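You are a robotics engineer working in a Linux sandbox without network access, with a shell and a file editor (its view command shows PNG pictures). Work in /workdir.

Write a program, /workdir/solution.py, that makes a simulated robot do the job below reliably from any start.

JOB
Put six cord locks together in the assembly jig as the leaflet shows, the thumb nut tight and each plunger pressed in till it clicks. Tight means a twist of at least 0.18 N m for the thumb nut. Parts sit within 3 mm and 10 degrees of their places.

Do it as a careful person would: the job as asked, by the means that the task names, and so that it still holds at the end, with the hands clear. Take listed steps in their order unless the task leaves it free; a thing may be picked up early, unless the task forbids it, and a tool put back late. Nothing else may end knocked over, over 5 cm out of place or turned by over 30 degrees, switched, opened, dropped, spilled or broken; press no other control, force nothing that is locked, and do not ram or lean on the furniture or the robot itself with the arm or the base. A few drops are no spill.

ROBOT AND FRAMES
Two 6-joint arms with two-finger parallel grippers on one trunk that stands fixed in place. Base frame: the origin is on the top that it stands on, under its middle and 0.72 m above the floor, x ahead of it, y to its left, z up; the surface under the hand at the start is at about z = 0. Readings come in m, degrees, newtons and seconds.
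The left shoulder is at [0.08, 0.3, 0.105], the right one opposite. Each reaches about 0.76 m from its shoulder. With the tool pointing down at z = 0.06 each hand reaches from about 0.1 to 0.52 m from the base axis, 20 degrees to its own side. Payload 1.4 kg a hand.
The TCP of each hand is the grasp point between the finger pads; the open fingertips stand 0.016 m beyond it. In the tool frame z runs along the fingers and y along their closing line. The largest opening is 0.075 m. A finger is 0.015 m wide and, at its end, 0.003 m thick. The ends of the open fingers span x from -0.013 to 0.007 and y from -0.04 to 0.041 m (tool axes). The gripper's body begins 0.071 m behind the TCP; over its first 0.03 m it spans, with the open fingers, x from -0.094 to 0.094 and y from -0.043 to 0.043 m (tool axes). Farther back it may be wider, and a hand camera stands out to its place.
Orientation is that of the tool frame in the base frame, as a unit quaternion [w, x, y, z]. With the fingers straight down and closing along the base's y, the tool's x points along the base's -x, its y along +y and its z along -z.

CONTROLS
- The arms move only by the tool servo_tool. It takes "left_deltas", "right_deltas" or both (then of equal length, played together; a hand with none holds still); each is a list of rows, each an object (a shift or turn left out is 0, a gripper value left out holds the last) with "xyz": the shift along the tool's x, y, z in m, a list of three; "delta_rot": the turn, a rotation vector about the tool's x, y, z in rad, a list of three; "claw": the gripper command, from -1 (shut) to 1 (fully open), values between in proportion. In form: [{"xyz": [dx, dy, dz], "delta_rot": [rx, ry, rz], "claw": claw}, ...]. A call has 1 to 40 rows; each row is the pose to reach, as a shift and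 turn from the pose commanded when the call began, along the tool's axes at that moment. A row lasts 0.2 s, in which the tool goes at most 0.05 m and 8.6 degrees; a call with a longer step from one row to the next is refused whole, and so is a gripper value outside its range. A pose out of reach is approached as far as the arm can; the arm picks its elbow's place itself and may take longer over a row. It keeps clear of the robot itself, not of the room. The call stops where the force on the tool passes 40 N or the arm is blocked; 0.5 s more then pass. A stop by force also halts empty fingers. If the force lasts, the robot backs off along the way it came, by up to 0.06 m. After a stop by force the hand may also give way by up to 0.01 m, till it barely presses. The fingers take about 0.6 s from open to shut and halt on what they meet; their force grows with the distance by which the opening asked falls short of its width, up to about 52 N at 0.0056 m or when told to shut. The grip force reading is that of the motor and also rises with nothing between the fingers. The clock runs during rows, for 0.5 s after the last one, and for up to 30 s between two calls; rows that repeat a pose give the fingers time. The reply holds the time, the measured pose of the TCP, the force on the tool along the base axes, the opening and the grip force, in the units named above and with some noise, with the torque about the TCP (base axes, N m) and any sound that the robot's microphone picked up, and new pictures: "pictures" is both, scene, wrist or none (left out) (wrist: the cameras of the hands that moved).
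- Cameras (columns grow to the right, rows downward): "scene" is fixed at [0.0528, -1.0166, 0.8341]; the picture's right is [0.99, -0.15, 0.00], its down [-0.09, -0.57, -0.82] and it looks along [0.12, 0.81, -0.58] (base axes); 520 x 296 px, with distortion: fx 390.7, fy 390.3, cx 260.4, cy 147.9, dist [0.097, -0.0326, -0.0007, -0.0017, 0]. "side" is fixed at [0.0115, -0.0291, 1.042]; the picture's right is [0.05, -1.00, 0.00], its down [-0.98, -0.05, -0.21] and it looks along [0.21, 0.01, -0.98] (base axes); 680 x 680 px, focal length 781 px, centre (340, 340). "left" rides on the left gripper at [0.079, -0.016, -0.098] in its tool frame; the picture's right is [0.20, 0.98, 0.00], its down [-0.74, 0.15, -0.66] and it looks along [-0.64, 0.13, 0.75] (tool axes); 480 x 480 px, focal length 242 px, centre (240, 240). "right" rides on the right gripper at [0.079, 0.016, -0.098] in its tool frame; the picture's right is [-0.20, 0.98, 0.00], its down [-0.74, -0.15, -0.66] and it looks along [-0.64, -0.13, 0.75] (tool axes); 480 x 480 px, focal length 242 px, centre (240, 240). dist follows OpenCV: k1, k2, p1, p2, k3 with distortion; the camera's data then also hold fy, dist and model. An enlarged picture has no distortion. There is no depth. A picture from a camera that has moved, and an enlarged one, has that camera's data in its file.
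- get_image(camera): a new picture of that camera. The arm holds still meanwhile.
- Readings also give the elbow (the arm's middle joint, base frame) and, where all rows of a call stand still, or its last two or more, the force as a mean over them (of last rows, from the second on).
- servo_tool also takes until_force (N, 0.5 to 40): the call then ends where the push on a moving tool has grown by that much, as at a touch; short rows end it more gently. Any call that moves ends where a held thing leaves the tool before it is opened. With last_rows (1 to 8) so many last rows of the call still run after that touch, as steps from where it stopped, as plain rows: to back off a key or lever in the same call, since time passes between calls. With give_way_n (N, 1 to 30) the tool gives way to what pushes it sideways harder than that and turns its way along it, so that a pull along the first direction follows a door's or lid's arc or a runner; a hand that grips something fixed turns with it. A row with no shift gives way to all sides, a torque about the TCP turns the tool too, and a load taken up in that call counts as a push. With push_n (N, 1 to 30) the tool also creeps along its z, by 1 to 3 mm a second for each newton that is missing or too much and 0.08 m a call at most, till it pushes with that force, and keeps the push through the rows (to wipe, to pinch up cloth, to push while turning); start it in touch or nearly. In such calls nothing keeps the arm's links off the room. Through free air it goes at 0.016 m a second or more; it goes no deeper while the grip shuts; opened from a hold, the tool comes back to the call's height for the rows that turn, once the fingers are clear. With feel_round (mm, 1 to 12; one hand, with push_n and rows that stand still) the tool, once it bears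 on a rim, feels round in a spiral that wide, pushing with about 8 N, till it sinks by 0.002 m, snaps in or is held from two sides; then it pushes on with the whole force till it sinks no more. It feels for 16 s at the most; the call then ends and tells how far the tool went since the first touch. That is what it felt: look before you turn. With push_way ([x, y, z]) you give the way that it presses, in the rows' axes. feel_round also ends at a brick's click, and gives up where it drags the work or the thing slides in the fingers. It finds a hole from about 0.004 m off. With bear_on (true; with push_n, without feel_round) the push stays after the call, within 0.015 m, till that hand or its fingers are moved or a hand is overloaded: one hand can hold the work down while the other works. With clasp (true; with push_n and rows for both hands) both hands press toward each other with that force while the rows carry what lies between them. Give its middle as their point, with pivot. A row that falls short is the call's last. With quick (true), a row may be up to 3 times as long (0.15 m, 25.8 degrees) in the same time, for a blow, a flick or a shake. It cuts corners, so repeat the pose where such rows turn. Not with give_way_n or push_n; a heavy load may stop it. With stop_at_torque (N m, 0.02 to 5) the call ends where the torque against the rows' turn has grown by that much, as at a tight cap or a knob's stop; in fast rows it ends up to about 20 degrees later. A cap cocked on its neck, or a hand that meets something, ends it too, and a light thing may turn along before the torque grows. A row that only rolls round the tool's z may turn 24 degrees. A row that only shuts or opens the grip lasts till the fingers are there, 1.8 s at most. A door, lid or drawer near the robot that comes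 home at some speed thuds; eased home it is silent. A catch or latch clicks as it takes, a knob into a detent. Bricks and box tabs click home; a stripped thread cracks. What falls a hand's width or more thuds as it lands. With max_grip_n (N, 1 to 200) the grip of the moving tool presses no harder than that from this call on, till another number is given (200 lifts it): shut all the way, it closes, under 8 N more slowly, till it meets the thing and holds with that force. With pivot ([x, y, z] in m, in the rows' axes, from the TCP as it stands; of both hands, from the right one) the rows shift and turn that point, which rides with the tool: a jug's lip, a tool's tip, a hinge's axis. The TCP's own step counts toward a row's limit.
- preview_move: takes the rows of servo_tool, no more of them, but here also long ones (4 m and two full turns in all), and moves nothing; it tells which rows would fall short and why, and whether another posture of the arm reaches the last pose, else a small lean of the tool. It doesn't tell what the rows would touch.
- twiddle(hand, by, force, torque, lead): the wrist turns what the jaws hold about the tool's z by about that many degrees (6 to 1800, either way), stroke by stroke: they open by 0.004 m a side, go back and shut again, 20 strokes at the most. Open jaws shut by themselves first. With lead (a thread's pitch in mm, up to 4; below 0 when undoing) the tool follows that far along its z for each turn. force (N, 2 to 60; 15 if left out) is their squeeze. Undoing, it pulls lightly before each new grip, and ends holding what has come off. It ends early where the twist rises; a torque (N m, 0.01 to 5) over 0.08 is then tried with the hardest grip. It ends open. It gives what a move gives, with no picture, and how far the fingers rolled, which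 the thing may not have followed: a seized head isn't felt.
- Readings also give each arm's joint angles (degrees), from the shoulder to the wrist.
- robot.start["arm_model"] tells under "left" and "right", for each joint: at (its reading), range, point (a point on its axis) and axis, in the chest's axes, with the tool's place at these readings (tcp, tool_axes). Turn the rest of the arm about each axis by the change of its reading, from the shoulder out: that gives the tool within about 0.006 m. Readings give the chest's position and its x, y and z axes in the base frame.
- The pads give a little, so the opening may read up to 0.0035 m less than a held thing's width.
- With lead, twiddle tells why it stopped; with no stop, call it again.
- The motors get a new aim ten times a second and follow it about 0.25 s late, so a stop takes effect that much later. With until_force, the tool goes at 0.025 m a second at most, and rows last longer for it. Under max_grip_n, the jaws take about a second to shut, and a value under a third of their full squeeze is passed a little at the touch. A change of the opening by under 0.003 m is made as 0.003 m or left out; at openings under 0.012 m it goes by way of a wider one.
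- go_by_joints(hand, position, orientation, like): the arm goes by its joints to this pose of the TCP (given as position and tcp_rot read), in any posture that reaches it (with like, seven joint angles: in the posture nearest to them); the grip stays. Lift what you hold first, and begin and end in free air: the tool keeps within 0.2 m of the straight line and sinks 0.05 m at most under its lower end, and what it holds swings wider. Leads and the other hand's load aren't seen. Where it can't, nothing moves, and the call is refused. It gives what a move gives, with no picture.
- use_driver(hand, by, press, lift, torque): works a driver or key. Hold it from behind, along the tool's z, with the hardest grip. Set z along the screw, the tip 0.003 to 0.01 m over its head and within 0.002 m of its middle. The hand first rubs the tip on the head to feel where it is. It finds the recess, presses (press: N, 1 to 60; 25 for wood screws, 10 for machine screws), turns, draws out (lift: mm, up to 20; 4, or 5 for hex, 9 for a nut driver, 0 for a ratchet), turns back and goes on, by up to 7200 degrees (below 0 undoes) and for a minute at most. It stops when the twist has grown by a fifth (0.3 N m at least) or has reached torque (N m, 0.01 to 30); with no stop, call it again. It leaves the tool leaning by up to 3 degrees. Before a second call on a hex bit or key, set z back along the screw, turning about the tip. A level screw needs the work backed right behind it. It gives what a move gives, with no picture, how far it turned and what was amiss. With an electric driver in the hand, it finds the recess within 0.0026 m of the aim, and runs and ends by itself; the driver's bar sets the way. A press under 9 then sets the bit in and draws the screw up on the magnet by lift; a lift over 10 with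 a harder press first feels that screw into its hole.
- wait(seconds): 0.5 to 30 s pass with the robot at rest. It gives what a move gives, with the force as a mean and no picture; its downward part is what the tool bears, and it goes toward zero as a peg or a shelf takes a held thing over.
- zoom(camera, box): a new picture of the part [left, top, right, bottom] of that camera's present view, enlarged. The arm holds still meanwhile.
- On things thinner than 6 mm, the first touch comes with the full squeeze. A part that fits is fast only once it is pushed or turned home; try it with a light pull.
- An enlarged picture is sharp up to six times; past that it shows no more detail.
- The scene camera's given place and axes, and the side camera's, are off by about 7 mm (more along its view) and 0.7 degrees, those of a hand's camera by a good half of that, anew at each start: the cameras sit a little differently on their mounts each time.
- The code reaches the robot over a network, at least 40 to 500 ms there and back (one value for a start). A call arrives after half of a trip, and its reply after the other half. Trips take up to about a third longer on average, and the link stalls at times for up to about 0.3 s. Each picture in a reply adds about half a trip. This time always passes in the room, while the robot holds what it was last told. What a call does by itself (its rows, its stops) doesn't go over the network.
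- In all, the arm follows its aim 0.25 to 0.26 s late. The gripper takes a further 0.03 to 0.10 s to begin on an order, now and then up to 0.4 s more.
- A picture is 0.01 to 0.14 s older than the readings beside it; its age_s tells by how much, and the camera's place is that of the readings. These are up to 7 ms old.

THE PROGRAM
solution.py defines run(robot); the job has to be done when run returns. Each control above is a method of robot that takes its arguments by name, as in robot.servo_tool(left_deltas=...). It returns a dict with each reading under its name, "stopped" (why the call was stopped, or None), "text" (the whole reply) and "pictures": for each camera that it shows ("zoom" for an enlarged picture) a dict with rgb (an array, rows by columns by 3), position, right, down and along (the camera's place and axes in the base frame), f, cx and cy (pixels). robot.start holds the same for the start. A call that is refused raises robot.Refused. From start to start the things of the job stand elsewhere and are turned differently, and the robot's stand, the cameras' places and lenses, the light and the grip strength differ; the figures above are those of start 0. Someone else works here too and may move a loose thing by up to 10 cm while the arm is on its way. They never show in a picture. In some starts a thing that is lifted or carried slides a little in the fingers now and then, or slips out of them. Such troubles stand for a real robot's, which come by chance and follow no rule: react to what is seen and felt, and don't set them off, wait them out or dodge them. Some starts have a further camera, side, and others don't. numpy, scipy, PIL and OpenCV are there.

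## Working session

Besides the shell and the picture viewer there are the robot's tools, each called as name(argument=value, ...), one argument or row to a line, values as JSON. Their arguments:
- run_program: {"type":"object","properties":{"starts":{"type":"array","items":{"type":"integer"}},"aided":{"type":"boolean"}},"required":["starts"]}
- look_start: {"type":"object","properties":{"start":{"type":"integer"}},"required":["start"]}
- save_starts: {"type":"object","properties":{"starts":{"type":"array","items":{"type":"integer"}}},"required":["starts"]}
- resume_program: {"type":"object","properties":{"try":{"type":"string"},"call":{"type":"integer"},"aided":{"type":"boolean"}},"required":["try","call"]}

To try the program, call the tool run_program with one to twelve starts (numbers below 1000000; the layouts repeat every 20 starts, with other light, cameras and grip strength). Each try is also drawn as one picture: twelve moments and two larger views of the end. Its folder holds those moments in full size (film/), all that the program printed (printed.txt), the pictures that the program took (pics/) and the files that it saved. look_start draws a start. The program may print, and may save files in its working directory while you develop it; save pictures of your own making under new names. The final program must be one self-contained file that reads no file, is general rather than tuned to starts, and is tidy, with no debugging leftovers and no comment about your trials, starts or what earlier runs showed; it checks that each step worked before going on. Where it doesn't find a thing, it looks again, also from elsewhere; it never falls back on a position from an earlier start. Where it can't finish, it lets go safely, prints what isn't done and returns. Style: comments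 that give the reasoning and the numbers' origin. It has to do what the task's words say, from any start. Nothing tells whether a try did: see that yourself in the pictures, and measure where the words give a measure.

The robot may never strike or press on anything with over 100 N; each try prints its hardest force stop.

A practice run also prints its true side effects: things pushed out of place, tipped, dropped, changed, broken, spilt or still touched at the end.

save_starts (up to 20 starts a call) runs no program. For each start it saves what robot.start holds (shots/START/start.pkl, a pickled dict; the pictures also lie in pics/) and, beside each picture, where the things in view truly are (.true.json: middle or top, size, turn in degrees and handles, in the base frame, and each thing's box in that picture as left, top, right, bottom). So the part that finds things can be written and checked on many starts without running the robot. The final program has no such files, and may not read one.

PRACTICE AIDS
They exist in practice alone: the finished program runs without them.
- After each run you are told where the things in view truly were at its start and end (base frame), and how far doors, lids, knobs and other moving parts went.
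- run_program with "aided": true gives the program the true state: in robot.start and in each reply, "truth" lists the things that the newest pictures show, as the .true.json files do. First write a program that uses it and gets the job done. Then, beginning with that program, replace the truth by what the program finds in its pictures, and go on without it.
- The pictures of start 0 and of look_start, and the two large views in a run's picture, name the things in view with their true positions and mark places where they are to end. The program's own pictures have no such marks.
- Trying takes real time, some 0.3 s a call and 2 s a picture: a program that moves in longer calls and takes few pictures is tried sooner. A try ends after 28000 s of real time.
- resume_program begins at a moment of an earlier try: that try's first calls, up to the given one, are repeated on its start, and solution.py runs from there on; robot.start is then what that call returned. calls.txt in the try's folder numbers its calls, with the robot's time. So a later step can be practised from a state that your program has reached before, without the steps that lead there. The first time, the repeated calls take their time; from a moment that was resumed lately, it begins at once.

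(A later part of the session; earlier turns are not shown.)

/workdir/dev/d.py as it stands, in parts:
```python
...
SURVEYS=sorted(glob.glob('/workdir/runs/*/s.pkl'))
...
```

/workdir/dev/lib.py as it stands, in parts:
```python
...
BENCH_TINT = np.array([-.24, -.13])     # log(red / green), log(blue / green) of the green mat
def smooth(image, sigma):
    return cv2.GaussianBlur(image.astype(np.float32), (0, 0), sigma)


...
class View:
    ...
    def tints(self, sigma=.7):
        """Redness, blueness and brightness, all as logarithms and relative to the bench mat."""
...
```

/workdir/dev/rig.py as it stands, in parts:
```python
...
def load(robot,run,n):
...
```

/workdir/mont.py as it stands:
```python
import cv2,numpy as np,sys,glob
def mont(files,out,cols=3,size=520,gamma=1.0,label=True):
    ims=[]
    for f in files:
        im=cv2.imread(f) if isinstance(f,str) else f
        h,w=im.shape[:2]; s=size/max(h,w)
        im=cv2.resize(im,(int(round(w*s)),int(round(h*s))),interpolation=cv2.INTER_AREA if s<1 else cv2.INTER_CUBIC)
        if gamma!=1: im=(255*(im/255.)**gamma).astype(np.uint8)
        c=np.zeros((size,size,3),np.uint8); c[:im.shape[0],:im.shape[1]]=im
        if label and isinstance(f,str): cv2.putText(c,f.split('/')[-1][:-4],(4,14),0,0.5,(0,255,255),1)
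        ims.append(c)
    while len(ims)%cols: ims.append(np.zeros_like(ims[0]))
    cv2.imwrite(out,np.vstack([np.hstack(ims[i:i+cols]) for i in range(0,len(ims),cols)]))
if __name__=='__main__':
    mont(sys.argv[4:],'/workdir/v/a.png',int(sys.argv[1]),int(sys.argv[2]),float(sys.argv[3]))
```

```bash
cd /workdir && cat src/g_shapes.py src/h_parts.py
```

```text
# ---------------------------------------------------------------------------------------------
# The parts' shapes, measured in enlarged pictures, and how they are laid over a picture
# ---------------------------------------------------------------------------------------------

def loop(half_x, half_y, corner, z, count=40):
    """A rectangle with round corners, anticlockwise and evenly spaced."""
    angles = (np.arange(80) + .5) * 4.5 * DEG
    rays = np.c_[np.cos(angles), np.sin(angles)]
    ring = np.sign(rays) * [half_x - corner, half_y - corner] + corner * rays
    way = np.cumsum(length(ring - np.roll(ring, 1, 0)))
    stops = np.arange(count) * way[-1] / count
    return np.c_[tuple(np.interp(stops, way, c, period=way[-1]) for c in ring.T) + ([z] * count,)]


def circle(radius, z, count=40):
    return loop(radius, radius, radius, z, count)


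def turned_part(*profile):
    return np.vstack([circle(radius, z, 48) for radius, z in profile])


def cross_holes(radius, half_y, z):
    """The two mouths of a cord hole along y."""
    return [carry(shift([0, 0, z]) @ turn(X, way * 90 * DEG), circle(radius, half_y, 24))
            for way in (1, -1)]


class Shape:
    def __init__(self, name, hulls, mouths):
        self.name = name
        self.hulls = hulls          # convex pieces, as points
        self.mouths = mouths        # rims of dark holes, anticlockwise from outside
        self.points = np.vstack(hulls)
        self.middle = (self.points.min(0) + self.points.max(0)) / 2

    def outlines(self, view, place):
        """Each piece's silhouette: the corners on the part and in the picture."""
        result = []
        for points in self.hulls:
            pixels = view.pixels(carry(place, points)).astype(np.float32)
            corners = cv2.convexHull(pixels, returnPoints=False)[:, 0]
            result.append((points[corners], pixels[corners]))
        return result

    def open_mouths(self, view, place, least=.3):
        eye = carry(inverse(place), origin(view.camera))[0]
        return [rim for rim in self.mouths
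                if unit(np.cross(rim[0] - rim.mean(0), rim[1] - rim[0])) @ unit(eye - rim[0]) > least]

    def edges(self, view, place):
        """Points on the part that show as edges, their normals, and which are on its outline."""
        outlines, points, normals = self.outlines(view, place), [], []
        for corners, pixels in outlines:
            way = np.cumsum(length(pixels - np.roll(pixels, 1, 0)))
            stops = np.arange(0, way[-1], max(way[-1] / 100, 3))
            local = np.c_[tuple(np.interp(stops, way, c, period=way[-1]) for c in corners.T)]
            seen = view.pixels(carry(place, local))
            along = unit(np.roll(seen, -1, 0) - np.roll(seen, 1, 0))
            bare = [all(other is pixels or cv2.pointPolygonTest(other, tuple(p), True) < -2
                        for _, other in outlines) for p in seen]
            points.append(local[bare])
            normals.append(np.c_[along[:, 1], -along[:, 0]][bare])
        outer = sum(map(len, points))
        for rim in self.open_mouths(view, place):
            world = carry(place, rim)
            points.append(rim)
            normals.append(view.normals(world, np.roll(world, -1, 0) - np.roll(world, 1, 0)))
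        return np.vstack(points), np.vstack(normals), np.arange(sum(map(len, points))) < outer


class Plate(Shape):
    def edges(self, view, place):
        """Only the rims of its top that hide their own wall are clean edges."""
        rims = [self.points[self.points[:, 2] == 0]] + [mouth[::-1] for mouth in self.mouths]
        tangents = np.vstack([np.roll(rim, -1, 0) - np.roll(rim, 1, 0) for rim in rims])
        points = np.vstack(rims)
        world = carry(place, points)
        normals = view.normals(world, tangents @ place[:3, :3].T)
        clean = ((view.pixels(world - 3 * place[:3, 2]) - view.pixels(world)) * normals).sum(1) < .1
        return points[clean], normals[clean], np.ones(clean.sum(), bool)


def ball_shape():
    """From the ball's middle: a 22 mm sphere with a flat foot, two flats and the socket's collar."""
    sphere = turned_part(*[(11 * np.cos(a), 11 * np.sin(a)) for a in np.linspace(-1.14, .87, 19)])
    sphere[:, 1] = np.clip(sphere[:, 1], -9, 9)
    return Shape('ball', [sphere, turned_part((7.2, 8.3), (7.2, 9.9), (6.7, COLLAR))],
                 [loop(*SOCKET, 2, COLLAR)] + cross_holes(3.1, 9, 1))


COLLAR = 10.4       # the socket's mouth above the ball's middle
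SOCKET = 5.25, 4.15     # half its length and width
STEM, HEAD, PLUNGER_LENGTH = 13.5, 16.7, 21.2   # along a plunger: to its head, the head's middle, its top
POCKETS = np.array([-105, -73, -41, 41, 73, 105])   # along the jig and the bar, from the stud
TRAY_POCKETS = np.arange(-90, 91, 36)
FOOT_DROP = 10      # the ball's foot below its middle
SEAT = 19           # a seated ball's middle above the bench
BAR_HEIGHT = 11
POST_TOP, BAR_TOP, PIN_TIP, STUD_TIP = 27, 30, 35.2, 43.6   # above the bench
PINS = np.array([-128, 128])

BALL = ball_shape()
GLOBE = Shape('ball, roughly', [turned_part(*[(10.4 * np.cos(a), 10.4 * np.sin(a)) for a in np.linspace(-1.5, 1.5, 19)])], [])
PLUNGER = Shape('plunger',      # from the end of its stem
                [np.vstack([loop(4.97, 3.88, 1.9, z, 60) for z in (0, STEM)]),
                 turned_part((6.35, STEM), (6.35, 19.6), (4.9, 20.5), (1, PLUNGER_LENGTH))], [])
SPRING = Shape('spring', [turned_part((3.5, -5), (3.5, 5))], [])
NUT = Shape('thumb nut',        # from the face of its hub
            [turned_part((8, 0), (8, 6)), turned_part((13, 6), (13, 15.3), (12.3, 16))],
            [circle(3.3, 16)])
BAR = Plate('keeper bar',       # from the middle of its top
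            [np.vstack([loop(18, 138, .1, z, 312) for z in (0, -BAR_HEIGHT)])],
            [circle(8.5, 0, 24) + y * Y for y in POCKETS] + [circle(3.3, 0, 12) + y * Y for y in (0, *PINS)])
# The leaflet's order, and where along the jig the parts of each kind go.
PLACES = {BALL: POCKETS, BAR: [0], NUT: [0], SPRING: POCKETS, PLUNGER: POCKETS}
# ---------------------------------------------------------------------------------------------
# Telling parts apart in a close-up, and finding how they lie
# ---------------------------------------------------------------------------------------------

SHRINK = 3      # silhouettes are compared at a third of the picture's size
UNSEEN = (.4, 0, 0)     # cues that count neither for a part nor against it
COIL = np.vstack([circle(*ring, 100) for ring in zip(*grid([2.8, 3.1, 3.35], np.linspace(-4.7, 4.7, 36)))])


def orientations(yaw_step, yaw_range, *rests):
    yaws = turn(Z, np.arange(0, yaw_range, yaw_step) * DEG)
    return [yaw @ turn(Y, tilt * DEG) @ turn(Z, spin * DEG) for tilt, spin in rests for yaw in yaws]


# The ways in which each part can lie, as tilt and spin about its own axis. A ball stops anywhere.
WAYS_TO_LIE = {
    BALL: orientations(15, 180, (0, 0), (180, 0))
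    + orientations(24, 360, *itertools.product((60, 90, 120, 150), (0, 45, 90, 135))),
    PLUNGER: orientations(12, 360, (84, 0), (79, 90)) + orientations(20, 180, (0, 0), (180, 0)),
    SPRING: orientations(1, 1, (0, 0)) + orientations(6, 180, (90, 0)),
    NUT: orientations(1, 1, (0, 0), (180, 0)) + orientations(15, 360, (50, 0), (90, 0))}


def shrunk(image):
    return cv2.resize(image.astype(np.float32), None, fx=1 / SHRINK, fy=1 / SHRINK,
                      interpolation=cv2.INTER_AREA)


def cues(view, shape, point):
    """What the silhouettes are compared with. The first layer is near 1 where the picture looks like
    this kind of part. For a spring the others give the way the wire runs, else the dark holes."""
    red, blue, light = view.tints(1.5)
    body, clear = ramp(red - blue, .5, .7), view.open_part(.3) > 0
    if shape is SPRING:     # steel takes on any colour, but its wire makes a fine pattern
        scale = view.scale(point)
        sharp = view.tints(.12 * scale)[2]
        fine = sharp - smooth(sharp, .3 * scale)
        grey = ramp(smooth(red - blue / 3, .3 * scale), .02, .08)
        over_bar = ramp(smooth(blueness(view), 2 * scale), .05, .2) * ramp(smooth(light, .3 * scale), -1, -.6)
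        body = (ramp(smooth(np.minimum(abs(fine), .06), .22 * scale), .015, .03) * (1 - body)
                * np.maximum(grey, over_bar))
        down, right = np.gradient(fine)
        grain = (right + 1j * down) ** 2
        strength = body / (smooth(abs(grain), .25 * scale) + 1e-9)
        layers = [body] + [strength * smooth(part, .25 * scale) for part in (grain.real, grain.imag)]
    else:
        if shape is not NUT:
            body = ramp(blue - np.maximum(red, 0) / 2, .08, .18) * ramp(blue - red, .85, .7)
            body = np.maximum(body, ramp(light, -1.3, -1.8))
        usual = np.percentile(np.r_[light[(body > .5) & clear], -1], 60)
        gaps = cv2.morphologyEx(body, cv2.MORPH_CLOSE, np.ones((int(7 * view.scale(point)) | 1,) * 2)) - body
        layers = [body, np.maximum(ramp(light - usual, -.4, -.9), gaps), 0 * body]
    return shrunk(np.where(clear[..., None], np.dstack(layers), UNSEEN))


def stencil(view, shape, place):
    """The weights that score the cues for a part in this pose, and the corner of their box."""
    outlines = [pixels for _, pixels in shape.outlines(view, place)]
    width = int(1.5 * view.scale(origin(place)) / SHRINK + .5)
    corner = np.floor(np.vstack(outlines).min(0) / SHRINK) - width
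    size = (np.ceil(np.vstack(outlines).max(0) / SHRINK) + width + 1 - corner).astype(int)[::-1]

    def filled(polygons):
        layer = np.zeros(size * SHRINK, np.uint8)
        for polygon in polygons:
            cv2.fillConvexPoly(layer, (polygon - corner * SHRINK).round().astype(np.int32), 1)
        return shrunk(layer)

    body = filled(outlines)
    band = cv2.dilate(body, disc(width)) - body
    if shape is SPRING:
        wire = carry(place, COIL)
        order = np.argsort(-length(wire - origin(view.camera)))     # near turns hide far ones
        normals = view.normals(wire, np.cross(place[:3, 2], wire - origin(place))) @ [1, 1j]
        columns, rows = ((view.pixels(wire) + .5) / SHRINK - corner).astype(int)[order].T
        grain = np.zeros(size, complex)
        grain[rows, columns] = normals[order] ** 2
        weights = np.dstack([abs(grain), grain.real, grain.imag]) * [.4, .7, .7] / abs(grain).sum()
    else:
        holes = filled([view.pixels(carry(place, rim)) for rim in shape.open_mouths(view, place, .05)])
        weights = np.dstack([body - holes, 2 * holes - body * (shape is BALL), 0 * body]) / body.sum()
    weights[..., 0] -= band / band.sum() * (.4 if shape is SPRING else .7)
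    return weights.astype(np.float32), corner


def along_sight(view, shape, place, expected, doubt):
    """A picture tells no depth. This puts a part on its line of sight where its middle is nearest
    to the expected one; the doubt about that is so many times greater sideways than in height."""
    middle = carry(place, shape.middle)[0]
    sight = unit(middle - origin(view.camera))
    weighted = sight * [1, 1, doubt ** 2]
    return shift(sight * (weighted @ (expected - middle)) / (weighted @ sight)) @ place


def match(view, shape, places, reach, doubt, ranked=True):
    """Slides each pose's silhouette over the picture, by so many mm at most.
    Returns (score, pose), best first; a good match scores about 0.8."""
    point, found = carry(places[0], shape.middle)[0], []
    layers, steps = cues(view, shape, point), int(reach * view.scale(point) / SHRINK)
    for place in places:
        weights, corner = stencil(view, shape, place)
        window = cv2.warpAffine(layers, np.c_[np.eye(2), steps - corner],
                                np.add(weights.shape[1::-1], 2 * steps), borderValue=UNSEEN)
        _, score, _, at = cv2.minMaxLoc(cv2.matchTemplate(window, weights, cv2.TM_CCORR))
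        middle = carry(place, shape.middle)[0]
        slide = view.camera[:3, :2] @ np.subtract(at, steps) * SHRINK / view.scale(middle)
        found.append((score, along_sight(view, shape, shift(slide) @ place, middle, doubt)))
        if ranked and found[0][0] < .15:   # nothing of the kind is there, however it lies
            break
    return sorted(found, key=lambda entry: -entry[0] * ranked)


def refine(view, shape, place, spread, doubt, axes=np.eye(3)):
    """Moves a pose till the part's edges lie on the picture's. The spread tells how far it may
    turn about the axes (degrees). Returns the share of edges that fit, and the pose."""
    middle = carry(place, shape.middle)[0]
    pivot, scale = pose(axes, middle), view.scale(middle)
    local, sight = inverse(pivot) @ place, unit(middle - origin(view.camera))
    weighted = sight * [1, 1, doubt ** 2]
    sideways = np.eye(3) - np.outer(sight, weighted) / (weighted @ sight) * (shape is not BAR)

    def changed(six):
        return shift(sideways @ six[3:]) @ pivot @ nudge(six * [1, 1, 1, 0, 0, 0]) @ local

    red, blue, light = view.tints(1)
    tints = np.dstack([red, blue, light])
    outside = np.hypot(red, blue - .4) + light / 2      # rises from navy to all that lies around
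    if shape is NUT:
        outside = blue - red
    elif shape is BAR:
        outside = (view.rgb[..., 0].astype(np.float32) - view.rgb[..., 2]) / 200
    clear, change = view.open_part(.8), np.zeros(6)
    for reach in np.geomspace(max(1.2 * scale, 8), max(.3 * scale, 2), 5):
        points, normals, outer = shape.edges(view, place)
        pixels = view.pixels(carry(place, points))
        offsets, rise = steepest_rise(outside, pixels, normals, reach)
        offsets += .15 * scale * (shape is not BAR)     # a round part's rim mirrors what is behind it
        if not outer.all():
            face = np.median(sample(tints, pixels + .8 * scale * normals)[~outer], 0)
            # The nut's bore mirrors any colour; in a ball only what is darker than its face is a hole.
            unlike = length(tints - face) if shape is NUT else np.maximum(face[2] - light, -.1)
            inner = steepest_rise(np.exp(-unlike), pixels, normals, reach)
            offsets, rise = np.where(outer, (offsets, rise), inner)
        seen, shown = pixels + offsets[:, None] * normals, sample(clear, pixels) == 1
        good = shown & (rise > .02)

        def misfits(six):
            pixels = view.pixels(carry(changed(six), points))
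            return ((pixels - seen) * normals).sum(1)[good] / (reach / 3)

        change = solve(misfits, change, np.zeros(6), np.r_[np.multiply(spread, DEG), 5, 5, 5])
        place = changed(change)
    return (abs(misfits(change)) < 2).sum() / max(shown.sum(), 30), place


def laid_down(shape, turns, point, floor):
    """The part in these orientations with its middle over the point, resting on that floor."""
    lowest = (turns[:, 2, :3] @ shape.points.T).min(1)
    return shift(np.c_[point[:2] - carry(turns, shape.middle)[:, 0, :2], floor - lowest]) @ turns


def refine_any_spin(view, shape, place, *limits):
    """A plunger's head hides most of its stem, so its spin is tried all round."""
    spins = np.arange(-80, 90, 20) if shape is PLUNGER else np.zeros(1)
    fits = [refine(view, shape, start, *limits) for start in place @ turn(Z, spins * DEG)]
    return fits[np.argmax([share for share, _ in fits] - abs(spins) ** .3 / 50)]


def settled(view, shape, place, doubt):
    """Refines the pose of a part that rests on something level."""
    if shape is SPRING:     # it has no clean outline
        return .7, place
    if shape is BALL:
        share, place = refine(view, shape, place, [10, 10, 20], doubt)
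        up = max((place[:3, 2], place[:3, 1], -place[:3, 1]), key=lambda axis: axis[2])
        if up[2] < np.cos(10 * DEG):
            return share, place
        # It stands on its foot or lies on a flat.
        place = turn(unit(np.cross(up, Z)), np.arccos(min(up[2], 1)), origin(place)) @ place
    fit = refine_any_spin if abs(place[2, 2]) > .9 else refine
    return fit(view, shape, place, [.01, .01, .01 if shape is NUT else 20], doubt)


def recognise(view, point, floor, shapes, reach, credible):
    """The shape and pose of the part that lies near a point, and the share of its edges that fit."""
    found = [(score, shape, place) for shape in shapes for score, place
             in match(view, shape, laid_down(shape, np.array(WAYS_TO_LIE[shape]), point, floor), reach, 30)
             if score > .6 and credible(view, shape, place)]        # other things score 0.5 at most
    found.sort(key=lambda entry: -entry[0])
    best, best_score = (None, None, 0), 0
    for score, shape, place in found[:12]:
        if score > found[0][0] - .05:
            share, place = settled(view, shape, place, 30)
            if score + share / 2 > best_score:
                best, best_score = (shape, place, share), score + share / 2
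    return best


def crossing(views, points):
    """Where the lines of sight to these points come closest; if in doubt, near the points."""
    sights = unit(points - np.array([origin(view.camera) for view in views]))
    weights = 1.02 * np.eye(3) - sights[:, :, None] * sights[:, None]
    return np.linalg.solve(weights.sum(0), np.einsum('nij,nj->i', weights, points))


def rolled_ball(views, point):
    """The pose of a ball that lies anyhow. One view may show just a sliver of a hole, so thousands
    of orientations are tried on views from all sides: first by the holes, then by the outline too."""
    turns, scores = pose(Rotation.random(20000, random_state=0).as_matrix()), 0
    middles = np.array([origin(match(view, GLOBE, [shift(point)], 8, 1)[0][1]) for view in views])
    for view, middle in zip(views, middles):
        dark, places = cues(view, BALL, middle)[..., 1], shift(middle) @ turns
        for rim, weight in zip(BALL.mouths, (2, 1, 1)):
            centre = rim.mean(0)
            facing = turns[:, :3, :3] @ unit(centre) @ unit(origin(view.camera) - middle)
            within, around = (sample(dark, view.pixels(carry(places, centre + (rim[::3] - centre) * size))
                                     / SHRINK).mean(1) for size in (.6, 1.4))
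            scores += weight * np.maximum(facing, 0) * (within - around - .3)
    turns = turns[np.argsort(-scores)[:200]]
    for _ in range(2):
        fits = [match(view, BALL, shift(crossing(views, middles)) @ turns, 4, 1, ranked=False) for view in views]
        best = np.argsort(-np.sum([[score for score, _ in fit] for fit in fits], 0))[:40]
        turns, middles = turns[best], np.array([origin(fit[best[0]][1]) for fit in fits])
    return shift(crossing(views, middles)) @ turns[0]


def coil_contrast(view, ball):
    """How clearly the top turn of a spring shows as a bright ring deep in a ball's socket."""
    x, y = grid(np.arange(-2.4, 2.5, .2), np.arange(-1.2, 1.3, .2))
    rings = np.c_[x, y, 0 * x][:, None] + np.array([circle(radius, 2) for radius in (3.15, 1.2, 3.9)])[:, None]
    sight = carry(inverse(ball), origin(view.camera))[0]
    shown = (abs(rings[2] + (COLLAR - 2) * sight / sight[2])[..., :2] < SOCKET).all(-1)
    light = view.tints(.12 * view.scale(origin(ball)))[2]
    wire, inside, outside = sample(light, view.pixels(carry(ball, rings)))
    contrast = np.clip(wire - np.maximum(np.median(inside, 1)[:, None], outside), -.5, .5)
    return ((contrast * shown).sum(1) / np.maximum(shown.sum(1), 20)).max()


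def head_height(view, plunger):
    """How high a plunger's lower end stands, by how much of the blue bar its head hides, and how
    clearly the head's rim shows."""
    heights = np.arange(18, 33, .25)
    places = shift(np.outer(heights - plunger[2, 3], Z)) @ plunger
    inside, outside = (sample(blueness(view), view.pixels(carry(places, circle(radius, 19.6)))) for radius in (5.7, 7))
    contrast = gaussian_filter1d((outside - inside).mean(1), 2)
    return heights[contrast.argmax()], contrast.max()
```

```bash
cd /workdir && cat dev/d.py dev/rig.py dev/t43.py; grep -n "blueness" -A8 src/f_calib.py | head -60
```

```text
import sys,pickle,glob,time; sys.path[:0]=['/workdir/dev','/workdir']
import lib
from lib import *
from mont import mont
np.set_printoptions(precision=2,suppress=True,linewidth=190)
def survey(n): return pickle.load(open(sorted(glob.glob(f'/workdir/runs/*_start{n}/d.pkl'))[-1],'rb'))
def show(ims,cols=4,size=400,gamma=.8,out='a'): mont([np.ascontiguousarray(i[...,::-1]) if i.ndim==3 else cv2.cvtColor(np.clip(i,0,255).astype(np.uint8),8) for i in ims],f'/workdir/v/{out}.png',cols,size,gamma)
def draw(v,S,T,txt='',crop=300):
    im=v.rgb.copy()
    if S is None: c=(240,240)
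    else:
        P,N,o=S.edges(v,T);px=v.pixels(carry(T,P));c=tuple(px.mean(0))
        for p in px: cv2.circle(im,tuple((p*16).astype(int)),14,(255,60,0),-1,16,4)
    im=cv2.getRectSubPix(im,(crop,crop),c);cv2.putText(im,txt,(3,24),0,.8,(255,255,0),2);return im
def noted(run,pat):
    out=[]
    for f in sorted(glob.glob(f'/workdir/runs/{run}*/v/{pat}*.pkl')):
        v,n,T=pickle.load(open(f,'rb'));out.append((v,{s.name:s for s in GRIPS}.get(n),T))
    return out
def replies(run):
    import re,ast
    out={}
    for l in open(glob.glob(f'/workdir/runs/{run}*/replies.txt')[0]):
        n=int(l.split()[0]);d={'call':l.split(' || ')[0],'extra':[]}
        for f in l.split(' || ',1)[1].strip().split(' | '):
            k,_,v=f.partition(': ')
            try: d[k]=np.array(ast.literal_eval(v))
            except Exception: d['extra'].append(f)
        out[n]=d
    return out
def read(d,h):
    w,x,y,z=d[h+'_tcp_rot'];return pose(Rotation.from_quat([x,y,z,w]).as_matrix(),d[h+'_position']*1000)
SURVEYS=sorted(glob.glob('/workdir/runs/*/s.pkl'))
def cal(f):
    B,views,tips=pickle.load(open(f,'rb'));B.calibration=Calibration(B.arms,views,tips);return B,B.calibration,tips
def overlay(C,v):
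    im=v.rgb.copy()
    for (n,size),P,c in zip(FIXTURES.items(),C.fixtures.values(),[(255,0,0),(0,0,255),(255,0,255)]):
        W=carry(P,top_rim(*size)[0]);W=W[v.scale(W)<20]
        for p in v.pixels(W): cv2.circle(im,tuple((np.clip(p,-99,999)*16).astype(int)),24,c,-1,16,4)
    return im
"""dev harness: counts calls, keeps truth, checkpoints."""
import pickle,os,time,numpy as np
np.set_printoptions(precision=2,suppress=True,linewidth=190)
T0=time.time();CAP=[4000]
class Spy:
    def __init__(s,robot,n=0): s.r=robot;s.n=n;s.truth={};s.start=robot.start;s.Refused=robot.Refused;s.last=[];SPY[0]=s
    def __reduce__(s): return (str,('',))
    def __getattr__(s,k):
        def f(**kw):
            if time.time()-T0>CAP[0]: raise SystemError('time cap')
            s.n+=1;r=getattr(s.r,k)(**kw)
            open('replies.txt','a').write('%d %s %s || %s\n'%(s.n,k,{a:(len(b),b[-1]) if 'deltas' in a else b for a,b in kw.items()},r.get('text','').replace('\n',' | ')))
            if r.get('truth'): s.last=r['truth']
            return r
        return f
    def near(s,name,p):
        c=[t for t in s.last if name in t['name']]
        if not c: return None
        t=min(c,key=lambda t:np.linalg.norm(np.array(t['centre'])*1000-p));return (np.array(t['centre'])*1000).round(1),t.get('yaw'),t.get('tilt')
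def save(B):
    os.makedirs('ck',exist_ok=True);V=B.calibration.views;B.calibration.views=[];R=[a.reply for a in B.arms]
    for a in B.arms: a.reply=None
    pickle.dump(B,open('ck/%d.pkl'%B.robot.n,'wb'));B.calibration.views=V
    for a,r in zip(B.arms,R): a.reply=r
def load(robot,run,n):
    B=pickle.load(open(f'/workdir/runs/{run}/ck/{n}.pkl','rb'));B.robot=Spy(robot,n)
    for a in B.arms: a.robot=B.robot;a.refused=getattr(a,'refused',[])
    r=robot.start if 'left_position' in robot.start else B.robot.wait(seconds=.5)
    for a in B.arms:
        old=a.read;a.note(r)
        if abs(old-a.read).max()>1: print('DIVERGED',a.hand,(old-a.read)[:3,3]);a.aim=a.read
    import lib
    for p in B.scene.parts:
        p.shape={s.name:s for s in lib.GRIPS}[p.shape.name]
        if 'place' in p.__dict__: p.place=p.__dict__.pop('place')
    J=lib.Job.__new__(lib.Job);lib.Bench.__init__,I=(lambda s,r:None),lib.Bench.__init__;luck=B.luck;lib.Job.__init__(B,None);B.luck=luck;lib.Bench.__init__=I
    B.scene.daring=0;B.surveys=1
    return B
SPY=[None];NT=[];NI=[0]
def note(*a,view=None,views=None):
    import cv2,lib
    n=SPY[0].n if SPY[0] else 0
    if a[0]=='TROUBLE':
        NT.append(1)
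        if len(NT)>14: CAP[0]=0
    if a[0]=='inspect':
        NI[0]=0 if a[-1] else NI[0]+1
        if NI[0]>90: CAP[0]=0
    if a[0]=='SURVEY':
        R=[x.reply for x in a[1].arms]
        for x in a[1].arms: x.reply=None
        pickle.dump(a[1:],open('s.pkl','wb'))
        for x,r in zip(a[1].arms,R): x.reply=r
        return
    if a[0]=='CHECKPOINT': save(a[1]);a=('ck','%.0f'%time.process_time())
    s=' '.join('%.2f'%x if isinstance(x,(float,np.floating)) else str(x) for x in a)
    open('log.txt','a').write(f'{n} {s}\n')
    for k,(v,S,T) in enumerate([view] if view else [(v,*views[1:]) for v in views[0]] if views else []):
        a=(a[0].rstrip('01234')+str(k),) if views else a
        os.makedirs('v',exist_ok=True);im=v.rgb.copy()
        if S is not None:
            for p in v.pixels(lib.carry(T,S.edges(v,T)[0])): cv2.circle(im,tuple((np.clip(p,-99,999)*16).astype(int)),12,(255,60,0),-1,16,4)
        cv2.putText(im,f'{n} {s[:24]}',(3,24),0,.8,(255,255,0),2);cv2.imwrite('v/%04d_%s.jpg'%(n,a[0]),im[...,::-1])
        arm,v.arm=v.arm,None;pickle.dump((v,S and S.name,T),open('v/%04d_%s.pkl'%(n,a[0]),'wb'));v.arm=arm
from t18 import *
def scene_of(f):
    B,C,tips=cal(f);C.fit();views=C.views
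    S=Scene(C.fixtures);S.parts.append(Part(BAR,find_bar(views)));S.map_tall_things(views);B.scene=S
    return B,S,views
if __name__=='__main__':
  lib.note=lambda *a,**k:None
  out=[]
  for run in sys.argv[1:]:
    B,S,views=scene_of(f'/workdir/runs/{run}/s.pkl')
    P=map_points(1,0)
    im=np.dstack([top_view(views,[v.rgb[...,k] for v in views],P) for k in range(3)]).clip(0,255).astype(np.uint8)
    u=least_unlike_mat(views,P+4*Z)
    im2=cv2.cvtColor((u*1500).clip(0,255).astype(np.uint8),8)
    for I in im,im2:
      for F,c in ((S.walls,(255,0,0)),(S.tubes,(0,0,255))):
        m=cv2.resize((F<0).astype(np.uint8),None,fx=2,fy=2,interpolation=0)
        cv2.drawContours(I,cv2.findContours(m,1,1)[0],-1,c,1)
      cv2.line(I,(0,int(S.side_wall+560)),(660,int(S.side_wall+560)),(255,0,255))
    for l in open(f'/workdir/runs/{run}/log.txt'):
        if ' inspect ' in l and l[0].isdigit():
            x,y=map(float,l.split('[')[1].split()[:2]);cv2.circle(im2,(int(x+30),int(y+560)),9,(255,160,0) if l.strip().endswith('None') else (0,255,0),1)
    out+=[im,im2] if len(sys.argv)==2 else [im2]
  cv2.imwrite('/workdir/v/a.png',np.hstack(out)[...,::-1])
37:def blueness(view):
38-    """Near 1 on the keeper bar."""
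39-    red, blue, _ = view.tints()
40-    return ramp(blue, .3, .45) * ramp(red, -.15, -.3)
41-
42-
43-def top_view(views, images, points):
44-    """The mean of the images at these points; near views count more."""
45-    total = weights = 1e-9
```

```bash
cd /workdir && cat src/f_calib.py
```

```text
# ---------------------------------------------------------------------------------------------
# Calibration: the arms' errors and the places of the jig and the two trays, solved together
# ---------------------------------------------------------------------------------------------

# Width, length and height of what is fixed to the bench, measured in pictures from all sides.
FIXTURES = {'jig': (52, 280, 16), 'ball tray': (44, 224, 9), 'plunger tray': (76, 216, 8)}
# The middle of what a hand's camera sees of the last 1.2 mm of each open finger.
TIP_MARKS = {side: np.array([5.4, side * (WIDEST / 2 + 1.4), 15.3]) for side in (1, -1)}
# The part of the bench that is mapped: all that the arms can reach.
MAP_CORNER, MAP_SIZE = np.array([-30, -560]), np.array([660, 1120])


@cache
def map_points(cell, height):
    x, y = np.meshgrid(*(np.arange(0, size, cell, np.float32) for size in MAP_SIZE))
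    return np.dstack([x + MAP_CORNER[0], y + MAP_CORNER[1], np.full_like(x, height)])


def paleness(view):
    """Near 1 on the aluminium jig and the cream trays, which are redder than the mat and bright."""
    red, blue, light = view.tints(1)
    return ramp(red, .08, .18) * ramp(red, .6, .45) * ramp(light, -.45, -.2)


def creaminess(view):
    """Tells the trays (red exceeds blue by 0.23) from the jig (by 0.09)."""
    red, blue, _ = view.tints(1)
    return ramp(red - blue, .12, .18)


def greenness(view):
    """Near 1 on the mat, in light or shade."""
    red, blue, _ = view.tints()
    return ramp(np.hypot(red, blue), .16, .08)


def blueness(view):
    """Near 1 on the keeper bar."""
    red, blue, _ = view.tints()
    return ramp(blue, .3, .45) * ramp(red, -.15, -.3)


def top_view(views, images, points):
    """The mean of the images at these points; near views count more."""
    total = weights = 1e-9
    for view, image in zip(views, images):
        pixels = view.pixels(points)
        weight = sample(view.open_part(3), pixels) * (250 / length(points - origin(view.camera))) ** 4
        total, weights = total + weight * sample(image, pixels), weights + weight
    return (total / (weights + .01)).astype(np.float32)


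def best_rectangle(thing, ground, cell, width, long):
    """Where two top views best show a rectangle with ground on every side: (score, x, y, yaw)."""
    side = int(length(MAP_SIZE) / cell)
    across, along = (2 * round(size / cell / 2 - .5) + 1 for size in (width, long))
    found = []
    for yaw in np.arange(-90, 90, 1.5) * DEG:
        frame = flat(*(MAP_SIZE / 2 / cell), yaw) @ shift([-side / 2, -side / 2, 0])
        inside, around = (cv2.warpAffine(plan, frame[:2, [0, 1, 3]], (side, side),
                                         flags=cv2.WARP_INVERSE_MAP | cv2.INTER_LINEAR)
                          for plan in (thing, ground))
        scores = cv2.blur(inside, (across, along)) ** 2
        for axis, size, strip in ((1, across, (3, along)), (0, along, (across, 3))):
            beside = .25 + .75 * cv2.blur(around, strip)
            scores *= np.sqrt(np.roll(beside, size // 2 + 2, axis) * np.roll(beside, -(size // 2) - 2, axis))
        _, score, _, at = cv2.minMaxLoc(scores)
        found.append((score, *(MAP_CORNER + cell * carry(frame, [*at, 0])[0, :2]), yaw))
    return max(found)


def top_rim(width, long, height, spacing=6):
    """Points round a block's top, with the way along the rim at each."""
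    corners = np.array([[1, -1], [1, 1], [-1, 1], [-1, -1], [1, -1]]) * [width / 2, long / 2]
    points, tangents = [], []
    for first, last in zip(corners, corners[1:]):
        along = unit(last - first)
        count = max(int(length(last - first) / spacing), 14)
        points.append(np.c_[np.linspace(first + 4 * along, last - 4 * along, count), [height] * count])
        tangents.append(np.tile(np.r_[along, 0], (count, 1)))
    return np.vstack(points), np.vstack(tangents)


def tip_direction(close_ups, side):
    """The direction (camera frame) to an open fingertip's mark. In close-ups from several postures
    the grey finger stays put, while all around it shows the green mat in at least one."""
    view = close_ups[0]
    greens = np.array([smooth(each.rgb @ [-1., 1, 0], 1) for each in close_ups])
    mat = np.percentile(np.percentile(greens, 70, axis=0), 60)
    green = window = cv2.normalize(np.minimum(greens.max(0), mat), None, 0, 255, cv2.NORM_MINMAX, cv2.CV_8U)
    ends = view.pixels(carry(view.tool, [[6, side * 39, TIP - 5], [6, side * 39, TIP]]))
    outward = unit(ends[1] - ends[0])
    for _ in range(2):      # the second threshold is taken from right around the tip
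        grey = green < cv2.threshold(window, 0, 1, cv2.THRESH_OTSU)[0]
        _, labels, stats, _ = cv2.connectedComponentsWithStats(grey.astype(np.uint8))
        finger = np.argwhere(labels == 1 + stats[1:, cv2.CC_STAT_AREA].argmax())[:, ::-1]
        mark = finger[finger @ outward > (finger @ outward).max() - 12].mean(0)
        window = cv2.getRectSubPix(green, (60, 60), tuple(mark - 15 * outward))
    return (mark - view.centre) / view.focal


class Calibration:
    def __init__(self, arms, views, close_ups):
        self.arms, self.views = arms, views
        self.tips = {(arm, side): tip_direction(some, side) for (arm, side), some in close_ups.items()}
        self.places = None      # x, y and yaw of each fixture
        self.blooms = np.zeros(len(arms))   # how far bright things spread in each camera (pixels)

    @property
    def fixtures(self):
        return dict(zip(FIXTURES, flat(*self.places.T)))

    def find_fixtures(self, pale):
        """Rough places from top views. Each tray fits over the other in part, so they are sought
        in both orders, with the first one wiped out."""
        views, points = self.views, map_points(4, 10)
        cream = top_view(views, (image * creaminess(view) for view, image in zip(views, pale)), points)
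        grey = top_view(views, pale, points) - cream
        ground = top_view(views, map(greenness, views), map_points(4, 5))

        def find(*trays):
            found, left = {'jig': best_rectangle(grey, ground, 4, *FIXTURES['jig'][:2])}, cream.copy()
            for name in trays:
                size = np.array(FIXTURES[name][:2])
                found[name] = best_rectangle(left, 1 - cream - grey, 4, *size)
                local = carry(inverse(flat(*found[name][1:])), points)
                left[(abs(local[..., :2]) < size / 2 + 6).all(-1)] = 0
            return np.array([found[name] for name in FIXTURES])

        best = max(find('ball tray', 'plunger tray'), find('plunger tray', 'ball tray'),
                   key=lambda rows: rows[:, 0].prod())
        note('fixtures', 0, best[:, 0])
        if best[:, 0].min() < .1:
            raise Trouble("the jig or a tray isn't to be seen")
        self.places = best[:, 1:]

    def jig_slip(self):
        """How far the jig lies along itself from where it is taken to be. Its tabs can pass for
        its ends, so this goes by where the mat begins beside them."""
        long = FIXTURES['jig'][1]
        x, y = np.meshgrid(np.r_[-23:-14, 15:24], np.arange(-200, 201))
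        points = carry(self.fixtures['jig'], np.dstack([x, y, 0 * x + FIXTURES['jig'][2]]))
        slope = gaussian_filter1d(top_view(self.views, map(greenness, self.views), points).mean(1), 1, order=1)
        return (slope[long:] - slope[:-long]).argmax() + long / 2 - 200

    def match_rims(self, view, pale, reach):
        """Rows of: fixture, point on it (3), where its edge is seen (2), the edge's normal (2)."""
        rows, clear = [], view.open_part(1 + reach / 3)
        for k, (size, place) in enumerate(zip(FIXTURES.values(), self.fixtures.values())):
            local, tangents = top_rim(*size)
            points = carry(place, local)
            pixels, normals = view.pixels(points), view.normals(points, tangents @ place[:3, :3].T)
            if reach > 4:
                offsets, rise = steepest_rise(-smooth(pale, reach / 8), pixels, normals, reach)
                good = rise > .8 / (reach + 8)
            else:
                offsets, rise = steepest_rise(-view.rgb[..., 0].astype('f'), pixels, normals, reach)
                # The foot of a side wall that shows only narrowly would blur into the rim.
                wall = ((view.pixels(points * [1, 1, 0]) - pixels) * normals).sum(1)
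                good = (rise > 5) & ((wall < 0) | (wall > reach + 2))
            seen = pixels + offsets[:, None] * normals
            good &= (sample(clear, seen) == 1) & (sample(pale, seen - 3 * normals) > .5)
            good &= length(points - origin(view.camera)) < 450
            rows.append(np.c_[np.full(len(local), k), local, seen, normals][good])
        return np.vstack(rows)

    def adjust(self, matches, noise):
        """One step of the joint fit. Returns the edges' median misfit in pixels."""
        views, rows = self.views, np.vstack(matches)
        owner = np.repeat(np.arange(len(views)), [len(m) for m in matches])
        hand = np.array([self.arms.index(view.arm) for view in views])
        joints = np.array([view.joints for view in views])
        cuts = np.cumsum([len(USUAL_ERRORS)] * 2 + [self.places.size, 2])

        def misfits(unknowns):
            *errors, places, blooms, plays = np.split(unknowns, cuts)
            cameras, marks = np.zeros((len(views), 4, 4)), []
            for k, arm in enumerate(self.arms):
                mount, own = arm.mount(errors[k]), hand == k
                cameras[own] = arm.tool_at((joints + np.outer(plays, np.eye(6)[0]))[own], errors[k]) @ mount
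                for side, mark in TIP_MARKS.items():
                    x, y, z = carry(inverse(mount), mark)[0]
                    marks += list((np.array([x, y]) / z - self.tips[arm, side]) * FOCAL)
            relative = inverse(cameras)[:, None] @ flat(*places.reshape(-1, 3).T)
            relative = relative[owner, rows[:, 0].astype(int)]
            seen = np.einsum('nij,nj->ni', relative[:, :3, :3], rows[:, 1:4]) + origin(relative)
            pixels = FOCAL * seen[:, :2] / seen[:, 2:] + (PICTURE - 1) / 2
            edges = ((pixels - rows[:, 4:6]) * rows[:, 6:8]).sum(1) + blooms[hand[owner]]
            return np.r_[edges, np.tile(marks, 30)] / noise     # a close-up is worth many edges

        rest = np.r_[self.places.ravel(), self.blooms, np.zeros(len(views))]
        unknowns = solve(misfits, np.r_[self.arms[0].errors, self.arms[1].errors, rest],
                         np.r_[USUAL_ERRORS, USUAL_ERRORS, rest],
                         np.r_[ERROR_SPREAD, ERROR_SPREAD, [50, 50, .3] * len(FIXTURES), .3, .3,
                               np.full(len(views), YAW_PLAY)], rounds=5)
        self.arms[0].errors, self.arms[1].errors, places, self.blooms, plays = np.split(unknowns, cuts)
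        self.places = places.reshape(-1, 3)
        for view, play in zip(views, plays):
            view.place(play)
        return np.median(abs(misfits(unknowns))) * noise

    def fit(self):
        """Matches the fixtures' rims in all views, first loosely and then ever more tightly."""
        pale = [paleness(view) for view in self.views]
        self.find_fixtures(pale)
        for reach in (24, 16, 8, 5, 3, 2, 2):
            if reach == 5:
                self.places[0, :2] += self.fixtures['jig'][:2, 1] * self.jig_slip()
            matches = [self.match_rims(view, image, reach) for view, image in zip(self.views, pale)]
            misfit = self.adjust(matches, reach / 6)
        rows = np.vstack(matches)
        halves = np.array(list(FIXTURES.values()))[rows[:, 0].astype(int), :2] / 2
        _, per_side = np.unique(np.c_[rows[:, 0], np.trunc(rows[:, 1:3] / halves) + 1], axis=0, return_counts=True)
        note('sides', misfit, per_side)
        if misfit > .3 or (per_side >= 6).sum() < 4 * len(FIXTURES) or abs(self.jig_slip()) > 2:
            raise Trouble("the pictures don't agree on where the jig and the trays are")
        if any(length(arm.errors[HAND]) > 5 for arm in self.arms):
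            raise Trouble("the fingertips aren't seen where they can be")

    def locate(self, view):
        """Sets a whole picture right by the fixtures' rims in it, and returns that correction."""
        pale, camera, places = paleness(view), view.camera, flat(*self.places.T)
        pivot, change = shift(carry(view.tool, TIP * Z)[0]), np.zeros(7)

        def correction(seven):
            return turn(Z, seven[6], origin(view.arm.foot)) @ pivot @ nudge(seven[:6]) @ inverse(pivot)

        for reach in (4, 3, 2):
            rows = self.match_rims(view, pale, reach)
            points = carry(places[rows[:, 0].astype(int)], rows[:, None, 1:4])[:, 0]

            def misfits(seven):
                view.camera = correction(seven) @ camera
                off = ((view.pixels(points) - rows[:, 4:6]) * rows[:, 6:8]).sum(1)
                return (off + self.blooms[self.arms.index(view.arm)]) / (reach / 6)

            change = solve(misfits, change, np.zeros(7), np.r_[[.2 * DEG] * 3, [.5] * 3, YAW_PLAY])
            view.camera = correction(change) @ camera
        return correction(change)
```

```bash
cd /workdir/dev && cat > t50.py <<'E'
from d import *
def mode(rgbs):
    few=np.vstack([(lambda l:np.c_[l[:,::2]-l[:,1:2],l[:,1]])(np.log(smooth(r,.7)+np.float32([3.9,5,4.4]))[::4,::4].reshape(-1,3)) for r in rgbs])
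    few=few[few[:,2]>np.log(40)]
    c=BENCH_TINT
    for w in (.125,.1,.08,.06,.06):
        b=few[(abs(few[:,:2]-c)<w).all(1)];c=np.median(b[:,:2],0)
    return np.r_[c,np.exp(np.median(b[:,2])),len(b)/len(few)]
def usual(v):
    logs=np.log(smooth(v.rgb,.7)+np.float32([3.9,5,4.4]));t=np.dstack([logs[...,::2]-logs[...,1:2],logs[...,1]])
    return t[0,0]-np.array([x[0,0] for x in v.tints()])
if __name__=='__main__':
  np.set_printoptions(precision=3)
  for f in SURVEYS:
    B,views,tips=pickle.load(open(f,'rb'))
    s=f.split('/')[-2]
    for k in (0,1):
        V=views[14*k:14*k+14];m=mode([v.rgb for v in V]);U=np.array([usual(v) for v in V])
        s+=f'  {m} dev {abs(U[:,:2]-m[:2]).max(0)}'
    print(s)
E
python3 t50.py
```

```text
029_start201  [ -0.328  -0.075 103.273   0.46 ] dev [0.008 0.012]  [-0.315 -0.065 92.582  0.423] dev [0.01  0.024]
029_start202  [ -0.253  -0.168 107.044   0.49 ] dev [0.011 0.006]  [ -0.161  -0.211 127.001   0.424] dev [0.009 0.025]
029_start203  [-0.234 -0.162 97.385  0.48 ] dev [0.019 0.013]  [ -0.244  -0.136 108.622   0.407] dev [0.025 0.02 ]
029_start204  [ -0.198  -0.202 118.766   0.469] dev [0.02  0.012]  [ -0.23   -0.156 124.003   0.352] dev [0.043 0.033]
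029_start206  [ -0.303  -0.133 122.898   0.428] dev [0.028 0.012]  [ -0.241  -0.136 146.965   0.327] dev [0.031 0.029]
029_start207  [ -0.241  -0.158 106.011   0.488] dev [0.011 0.014]  [ -0.259  -0.103 131.78    0.414] dev [0.007 0.026]
029_start208  [ -0.227  -0.19  109.565   0.494] dev [0.016 0.006]  [ -0.208  -0.182 111.384   0.375] dev [0.059 0.019]
029_start209  [ -0.224  -0.239 113.347   0.464] dev [0.011 0.013]  [ -0.222  -0.213 133.31    0.382] dev [0.013 0.031]
029_start210  [ -0.285  -0.154 122.2     0.504] dev [0.008 0.008]  [ -0.262  -0.209 123.7     0.409] dev [0.016 0.038]
029_start211  [ -0.298  -0.175 123.563   0.489] dev [0.008 0.009]  [ -0.262  -0.172 139.375   0.42 ] dev [0.015 0.019]
029_start212  [ -0.259  -0.174 132.13    0.443] dev [0.014 0.008]  [ -0.309  -0.129 136.265   0.371] dev [0.014 0.024]
029_start213  [ -0.25   -0.155 112.669   0.476] dev [0.012 0.014]  [ -0.245  -0.126 150.351   0.392] dev [0.03  0.014]
032_start201  [ -0.328  -0.075 103.278   0.46 ] dev [0.008 0.012]  [-0.315 -0.065 92.647  0.423] dev [0.01  0.023]
032_start202  [ -0.253  -0.168 107.033   0.49 ] dev [0.011 0.006]  [ -0.161  -0.211 127.029   0.424] dev [0.009 0.025]
032_start203  [-0.234 -0.162 97.411  0.479] dev [0.019 0.013]  [ -0.244  -0.136 108.712   0.406] dev [0.025 0.02 ]
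032_start204  [ -0.199  -0.202 118.546   0.47 ] dev [0.02  0.012]  [ -0.23   -0.156 124.204   0.352] dev [0.043 0.033]
033_start201  [ -0.328  -0.075 103.344   0.461] dev [0.008 0.012]  [-0.315 -0.065 92.601  0.422] dev [0.01  0.024]
033_start202  [ -0.253  -0.168 107.115   0.49 ] dev [0.011 0.006]  [ -0.161  -0.211 127.01    0.424] dev [0.01  0.025]
033_start203  [-0.234 -0.162 97.428  0.48 ] dev [0.018 0.013]  [ -0.245  -0.136 108.655   0.407] dev [0.025 0.02 ]
033_start204  [ -0.198  -0.201 118.633   0.47 ] dev [0.02  0.012]  [ -0.23   -0.156 124.167   0.352] dev [0.043 0.034]
034_start201  [ -0.328  -0.075 103.363   0.461] dev [0.008 0.012]  [-0.315 -0.065 92.777  0.422] dev [0.01  0.024]
034_start202  [ -0.253  -0.168 107.001   0.491] dev [0.011 0.006]  [ -0.161  -0.211 127.064   0.424] dev [0.009 0.025]
034_start204  [ -0.198  -0.202 118.486   0.47 ] dev [0.019 0.012]  [ -0.23   -0.156 124.335   0.353] dev [0.043 0.033]
034_start205  [ -0.253  -0.181 124.328   0.468] dev [0.015 0.01 ]  [ -0.259  -0.144 151.523   0.401] dev [0.012 0.028]
035_start206  [ -0.303  -0.133 122.995   0.428] dev [0.028 0.012]  [ -0.241  -0.136 146.705   0.327] dev [0.032 0.029]
035_start207  [ -0.241  -0.158 105.984   0.488] dev [0.011 0.014]  [ -0.259  -0.103 131.736   0.414] dev [0.007 0.026]
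035_start208  [ -0.227  -0.19  109.666   0.494] dev [0.017 0.006]  [ -0.208  -0.182 111.333   0.375] dev [0.059 0.02 ]
035_start209  [ -0.224  -0.239 113.414   0.464] dev [0.011 0.013]  [ -0.222  -0.213 133.447   0.383] dev [0.013 0.03 ]
035_start210  [ -0.285  -0.154 122.191   0.504] dev [0.008 0.008]  [ -0.262  -0.209 123.656   0.409] dev [0.016 0.038]
035_start211  [ -0.298  -0.175 123.377   0.489] dev [0.008 0.008]  [ -0.262  -0.172 139.525   0.42 ] dev [0.015 0.019]
036_start212  [ -0.259  -0.174 131.708   0.444] dev [0.013 0.009]  [ -0.309  -0.129 136.229   0.37 ] dev [0.013 0.024]
036_start213  [ -0.25   -0.155 112.652   0.476] dev [0.013 0.013]  [ -0.245  -0.126 150.237   0.392] dev [0.03  0.015]
036_start214  [ -0.235  -0.142 103.949   0.485] dev [0.013 0.009]  [-0.309 -0.099 97.281  0.437] dev [0.04  0.016]
036_start215  [-0.251 -0.174 91.668  0.478] dev [0.008 0.006]  [-0.271 -0.158 97.839  0.414] dev [0.009 0.017]
036_start216  [-0.225 -0.191 99.392  0.478] dev [0.014 0.014]  [ -0.216  -0.224 115.924   0.382] dev [0.021 0.024]
036_start217  [ -0.305  -0.089 106.732   0.488] dev [0.011 0.007]  [ -0.283  -0.115 127.342   0.426] dev [0.011 0.016]
036_start218  [ -0.268  -0.186 127.091   0.429] dev [0.019 0.012]  [ -0.235  -0.182 138.524   0.3  ] dev [0.035 0.021]
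036_start219  [ -0.257  -0.21  126.275   0.458] dev [0.008 0.008]  [ -0.251  -0.199 115.97    0.418] dev [0.011 0.018]
042_start220  [ -0.329  -0.056 107.046   0.464] dev [0.008 0.007]  [ -0.309  -0.061 132.273   0.383] dev [0.01  0.012]
042_start221  [-0.212 -0.2   97.573  0.441] dev [0.009 0.01 ]  [ -0.206  -0.179 112.526   0.349] dev [0.021 0.021]
042_start223  [ -0.244  -0.161 132.414   0.45 ] dev [0.01  0.013]  [ -0.223  -0.244 133.506   0.394] dev [0.016 0.047]
042_start225  [ -0.312  -0.097 121.333   0.48 ] dev [0.012 0.008]  [ -0.3    -0.094 120.381   0.426] dev [0.013 0.035]
042_start228  [ -0.295  -0.144 107.62    0.503] dev [0.015 0.008]  [ -0.28   -0.139 112.993   0.429] dev [0.011 0.02 ]
042_start231  [-0.256 -0.192 94.904  0.498] dev [0.01 0.01]  [ -0.202  -0.178 127.771   0.421] dev [0.011 0.019]
042_start232  [ -0.237  -0.202 102.719   0.449] dev [0.012 0.016]  [ -0.253  -0.177 120.      0.377] dev [0.011 0.028]
042_start236  [ -0.27   -0.17  122.891   0.477] dev [0.009 0.014]  [ -0.257  -0.169 134.864   0.423] dev [0.014 0.035]
044_start222  [ -0.278  -0.139 116.217   0.45 ] dev [0.027 0.008]  [ -0.296  -0.107 123.539   0.343] dev [0.047 0.022]
044_start224  [ -0.194  -0.189 108.152   0.483] dev [0.007 0.018]  [ -0.254  -0.133 129.712   0.41 ] dev [0.011 0.036]
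044_start226  [ -0.404  -0.034 138.474   0.478] dev [0.164 0.096]  [ -0.223  -0.102 132.048   0.391] dev [0.019 0.024]
044_start227  [ -0.223  -0.193 116.664   0.458] dev [0.017 0.02 ]  [ -0.233  -0.156 148.634   0.401] dev [0.028 0.017]
044_start228  [ -0.295  -0.144 107.623   0.503] dev [0.015 0.008]  [ -0.28   -0.138 113.004   0.429] dev [0.011 0.02 ]
044_start229  [ -0.284  -0.128 108.84    0.48 ] dev [0.009 0.022]  [ -0.273  -0.12  126.276   0.411] dev [0.013 0.036]
044_start230  [-0.294 -0.14  95.984  0.515] dev [0.007 0.02 ]  [ -0.277  -0.125 128.189   0.411] dev [0.014 0.037]
044_start233  [ -0.208  -0.235 131.165   0.476] dev [0.01  0.011]  [ -0.201  -0.213 149.227   0.378] dev [0.014 0.047]
044_start234  [ -0.337  -0.116 101.056   0.49 ] dev [0.02  0.008]  [ -0.306  -0.117 113.226   0.418] dev [0.018 0.022]
044_start235  [ -0.257  -0.151 102.232   0.454] dev [0.007 0.013]  [ -0.267  -0.127 114.375   0.394] dev [0.015 0.03 ]
044_start237  [ -0.257  -0.138 106.956   0.473] dev [0.019 0.009]  [ -0.228  -0.152 109.977   0.414] dev [0.02  0.026]
044_start238  [ -0.234  -0.158 103.577   0.45 ] dev [0.007 0.013]  [ -0.284  -0.114 118.474   0.378] dev [0.015 0.029]
```

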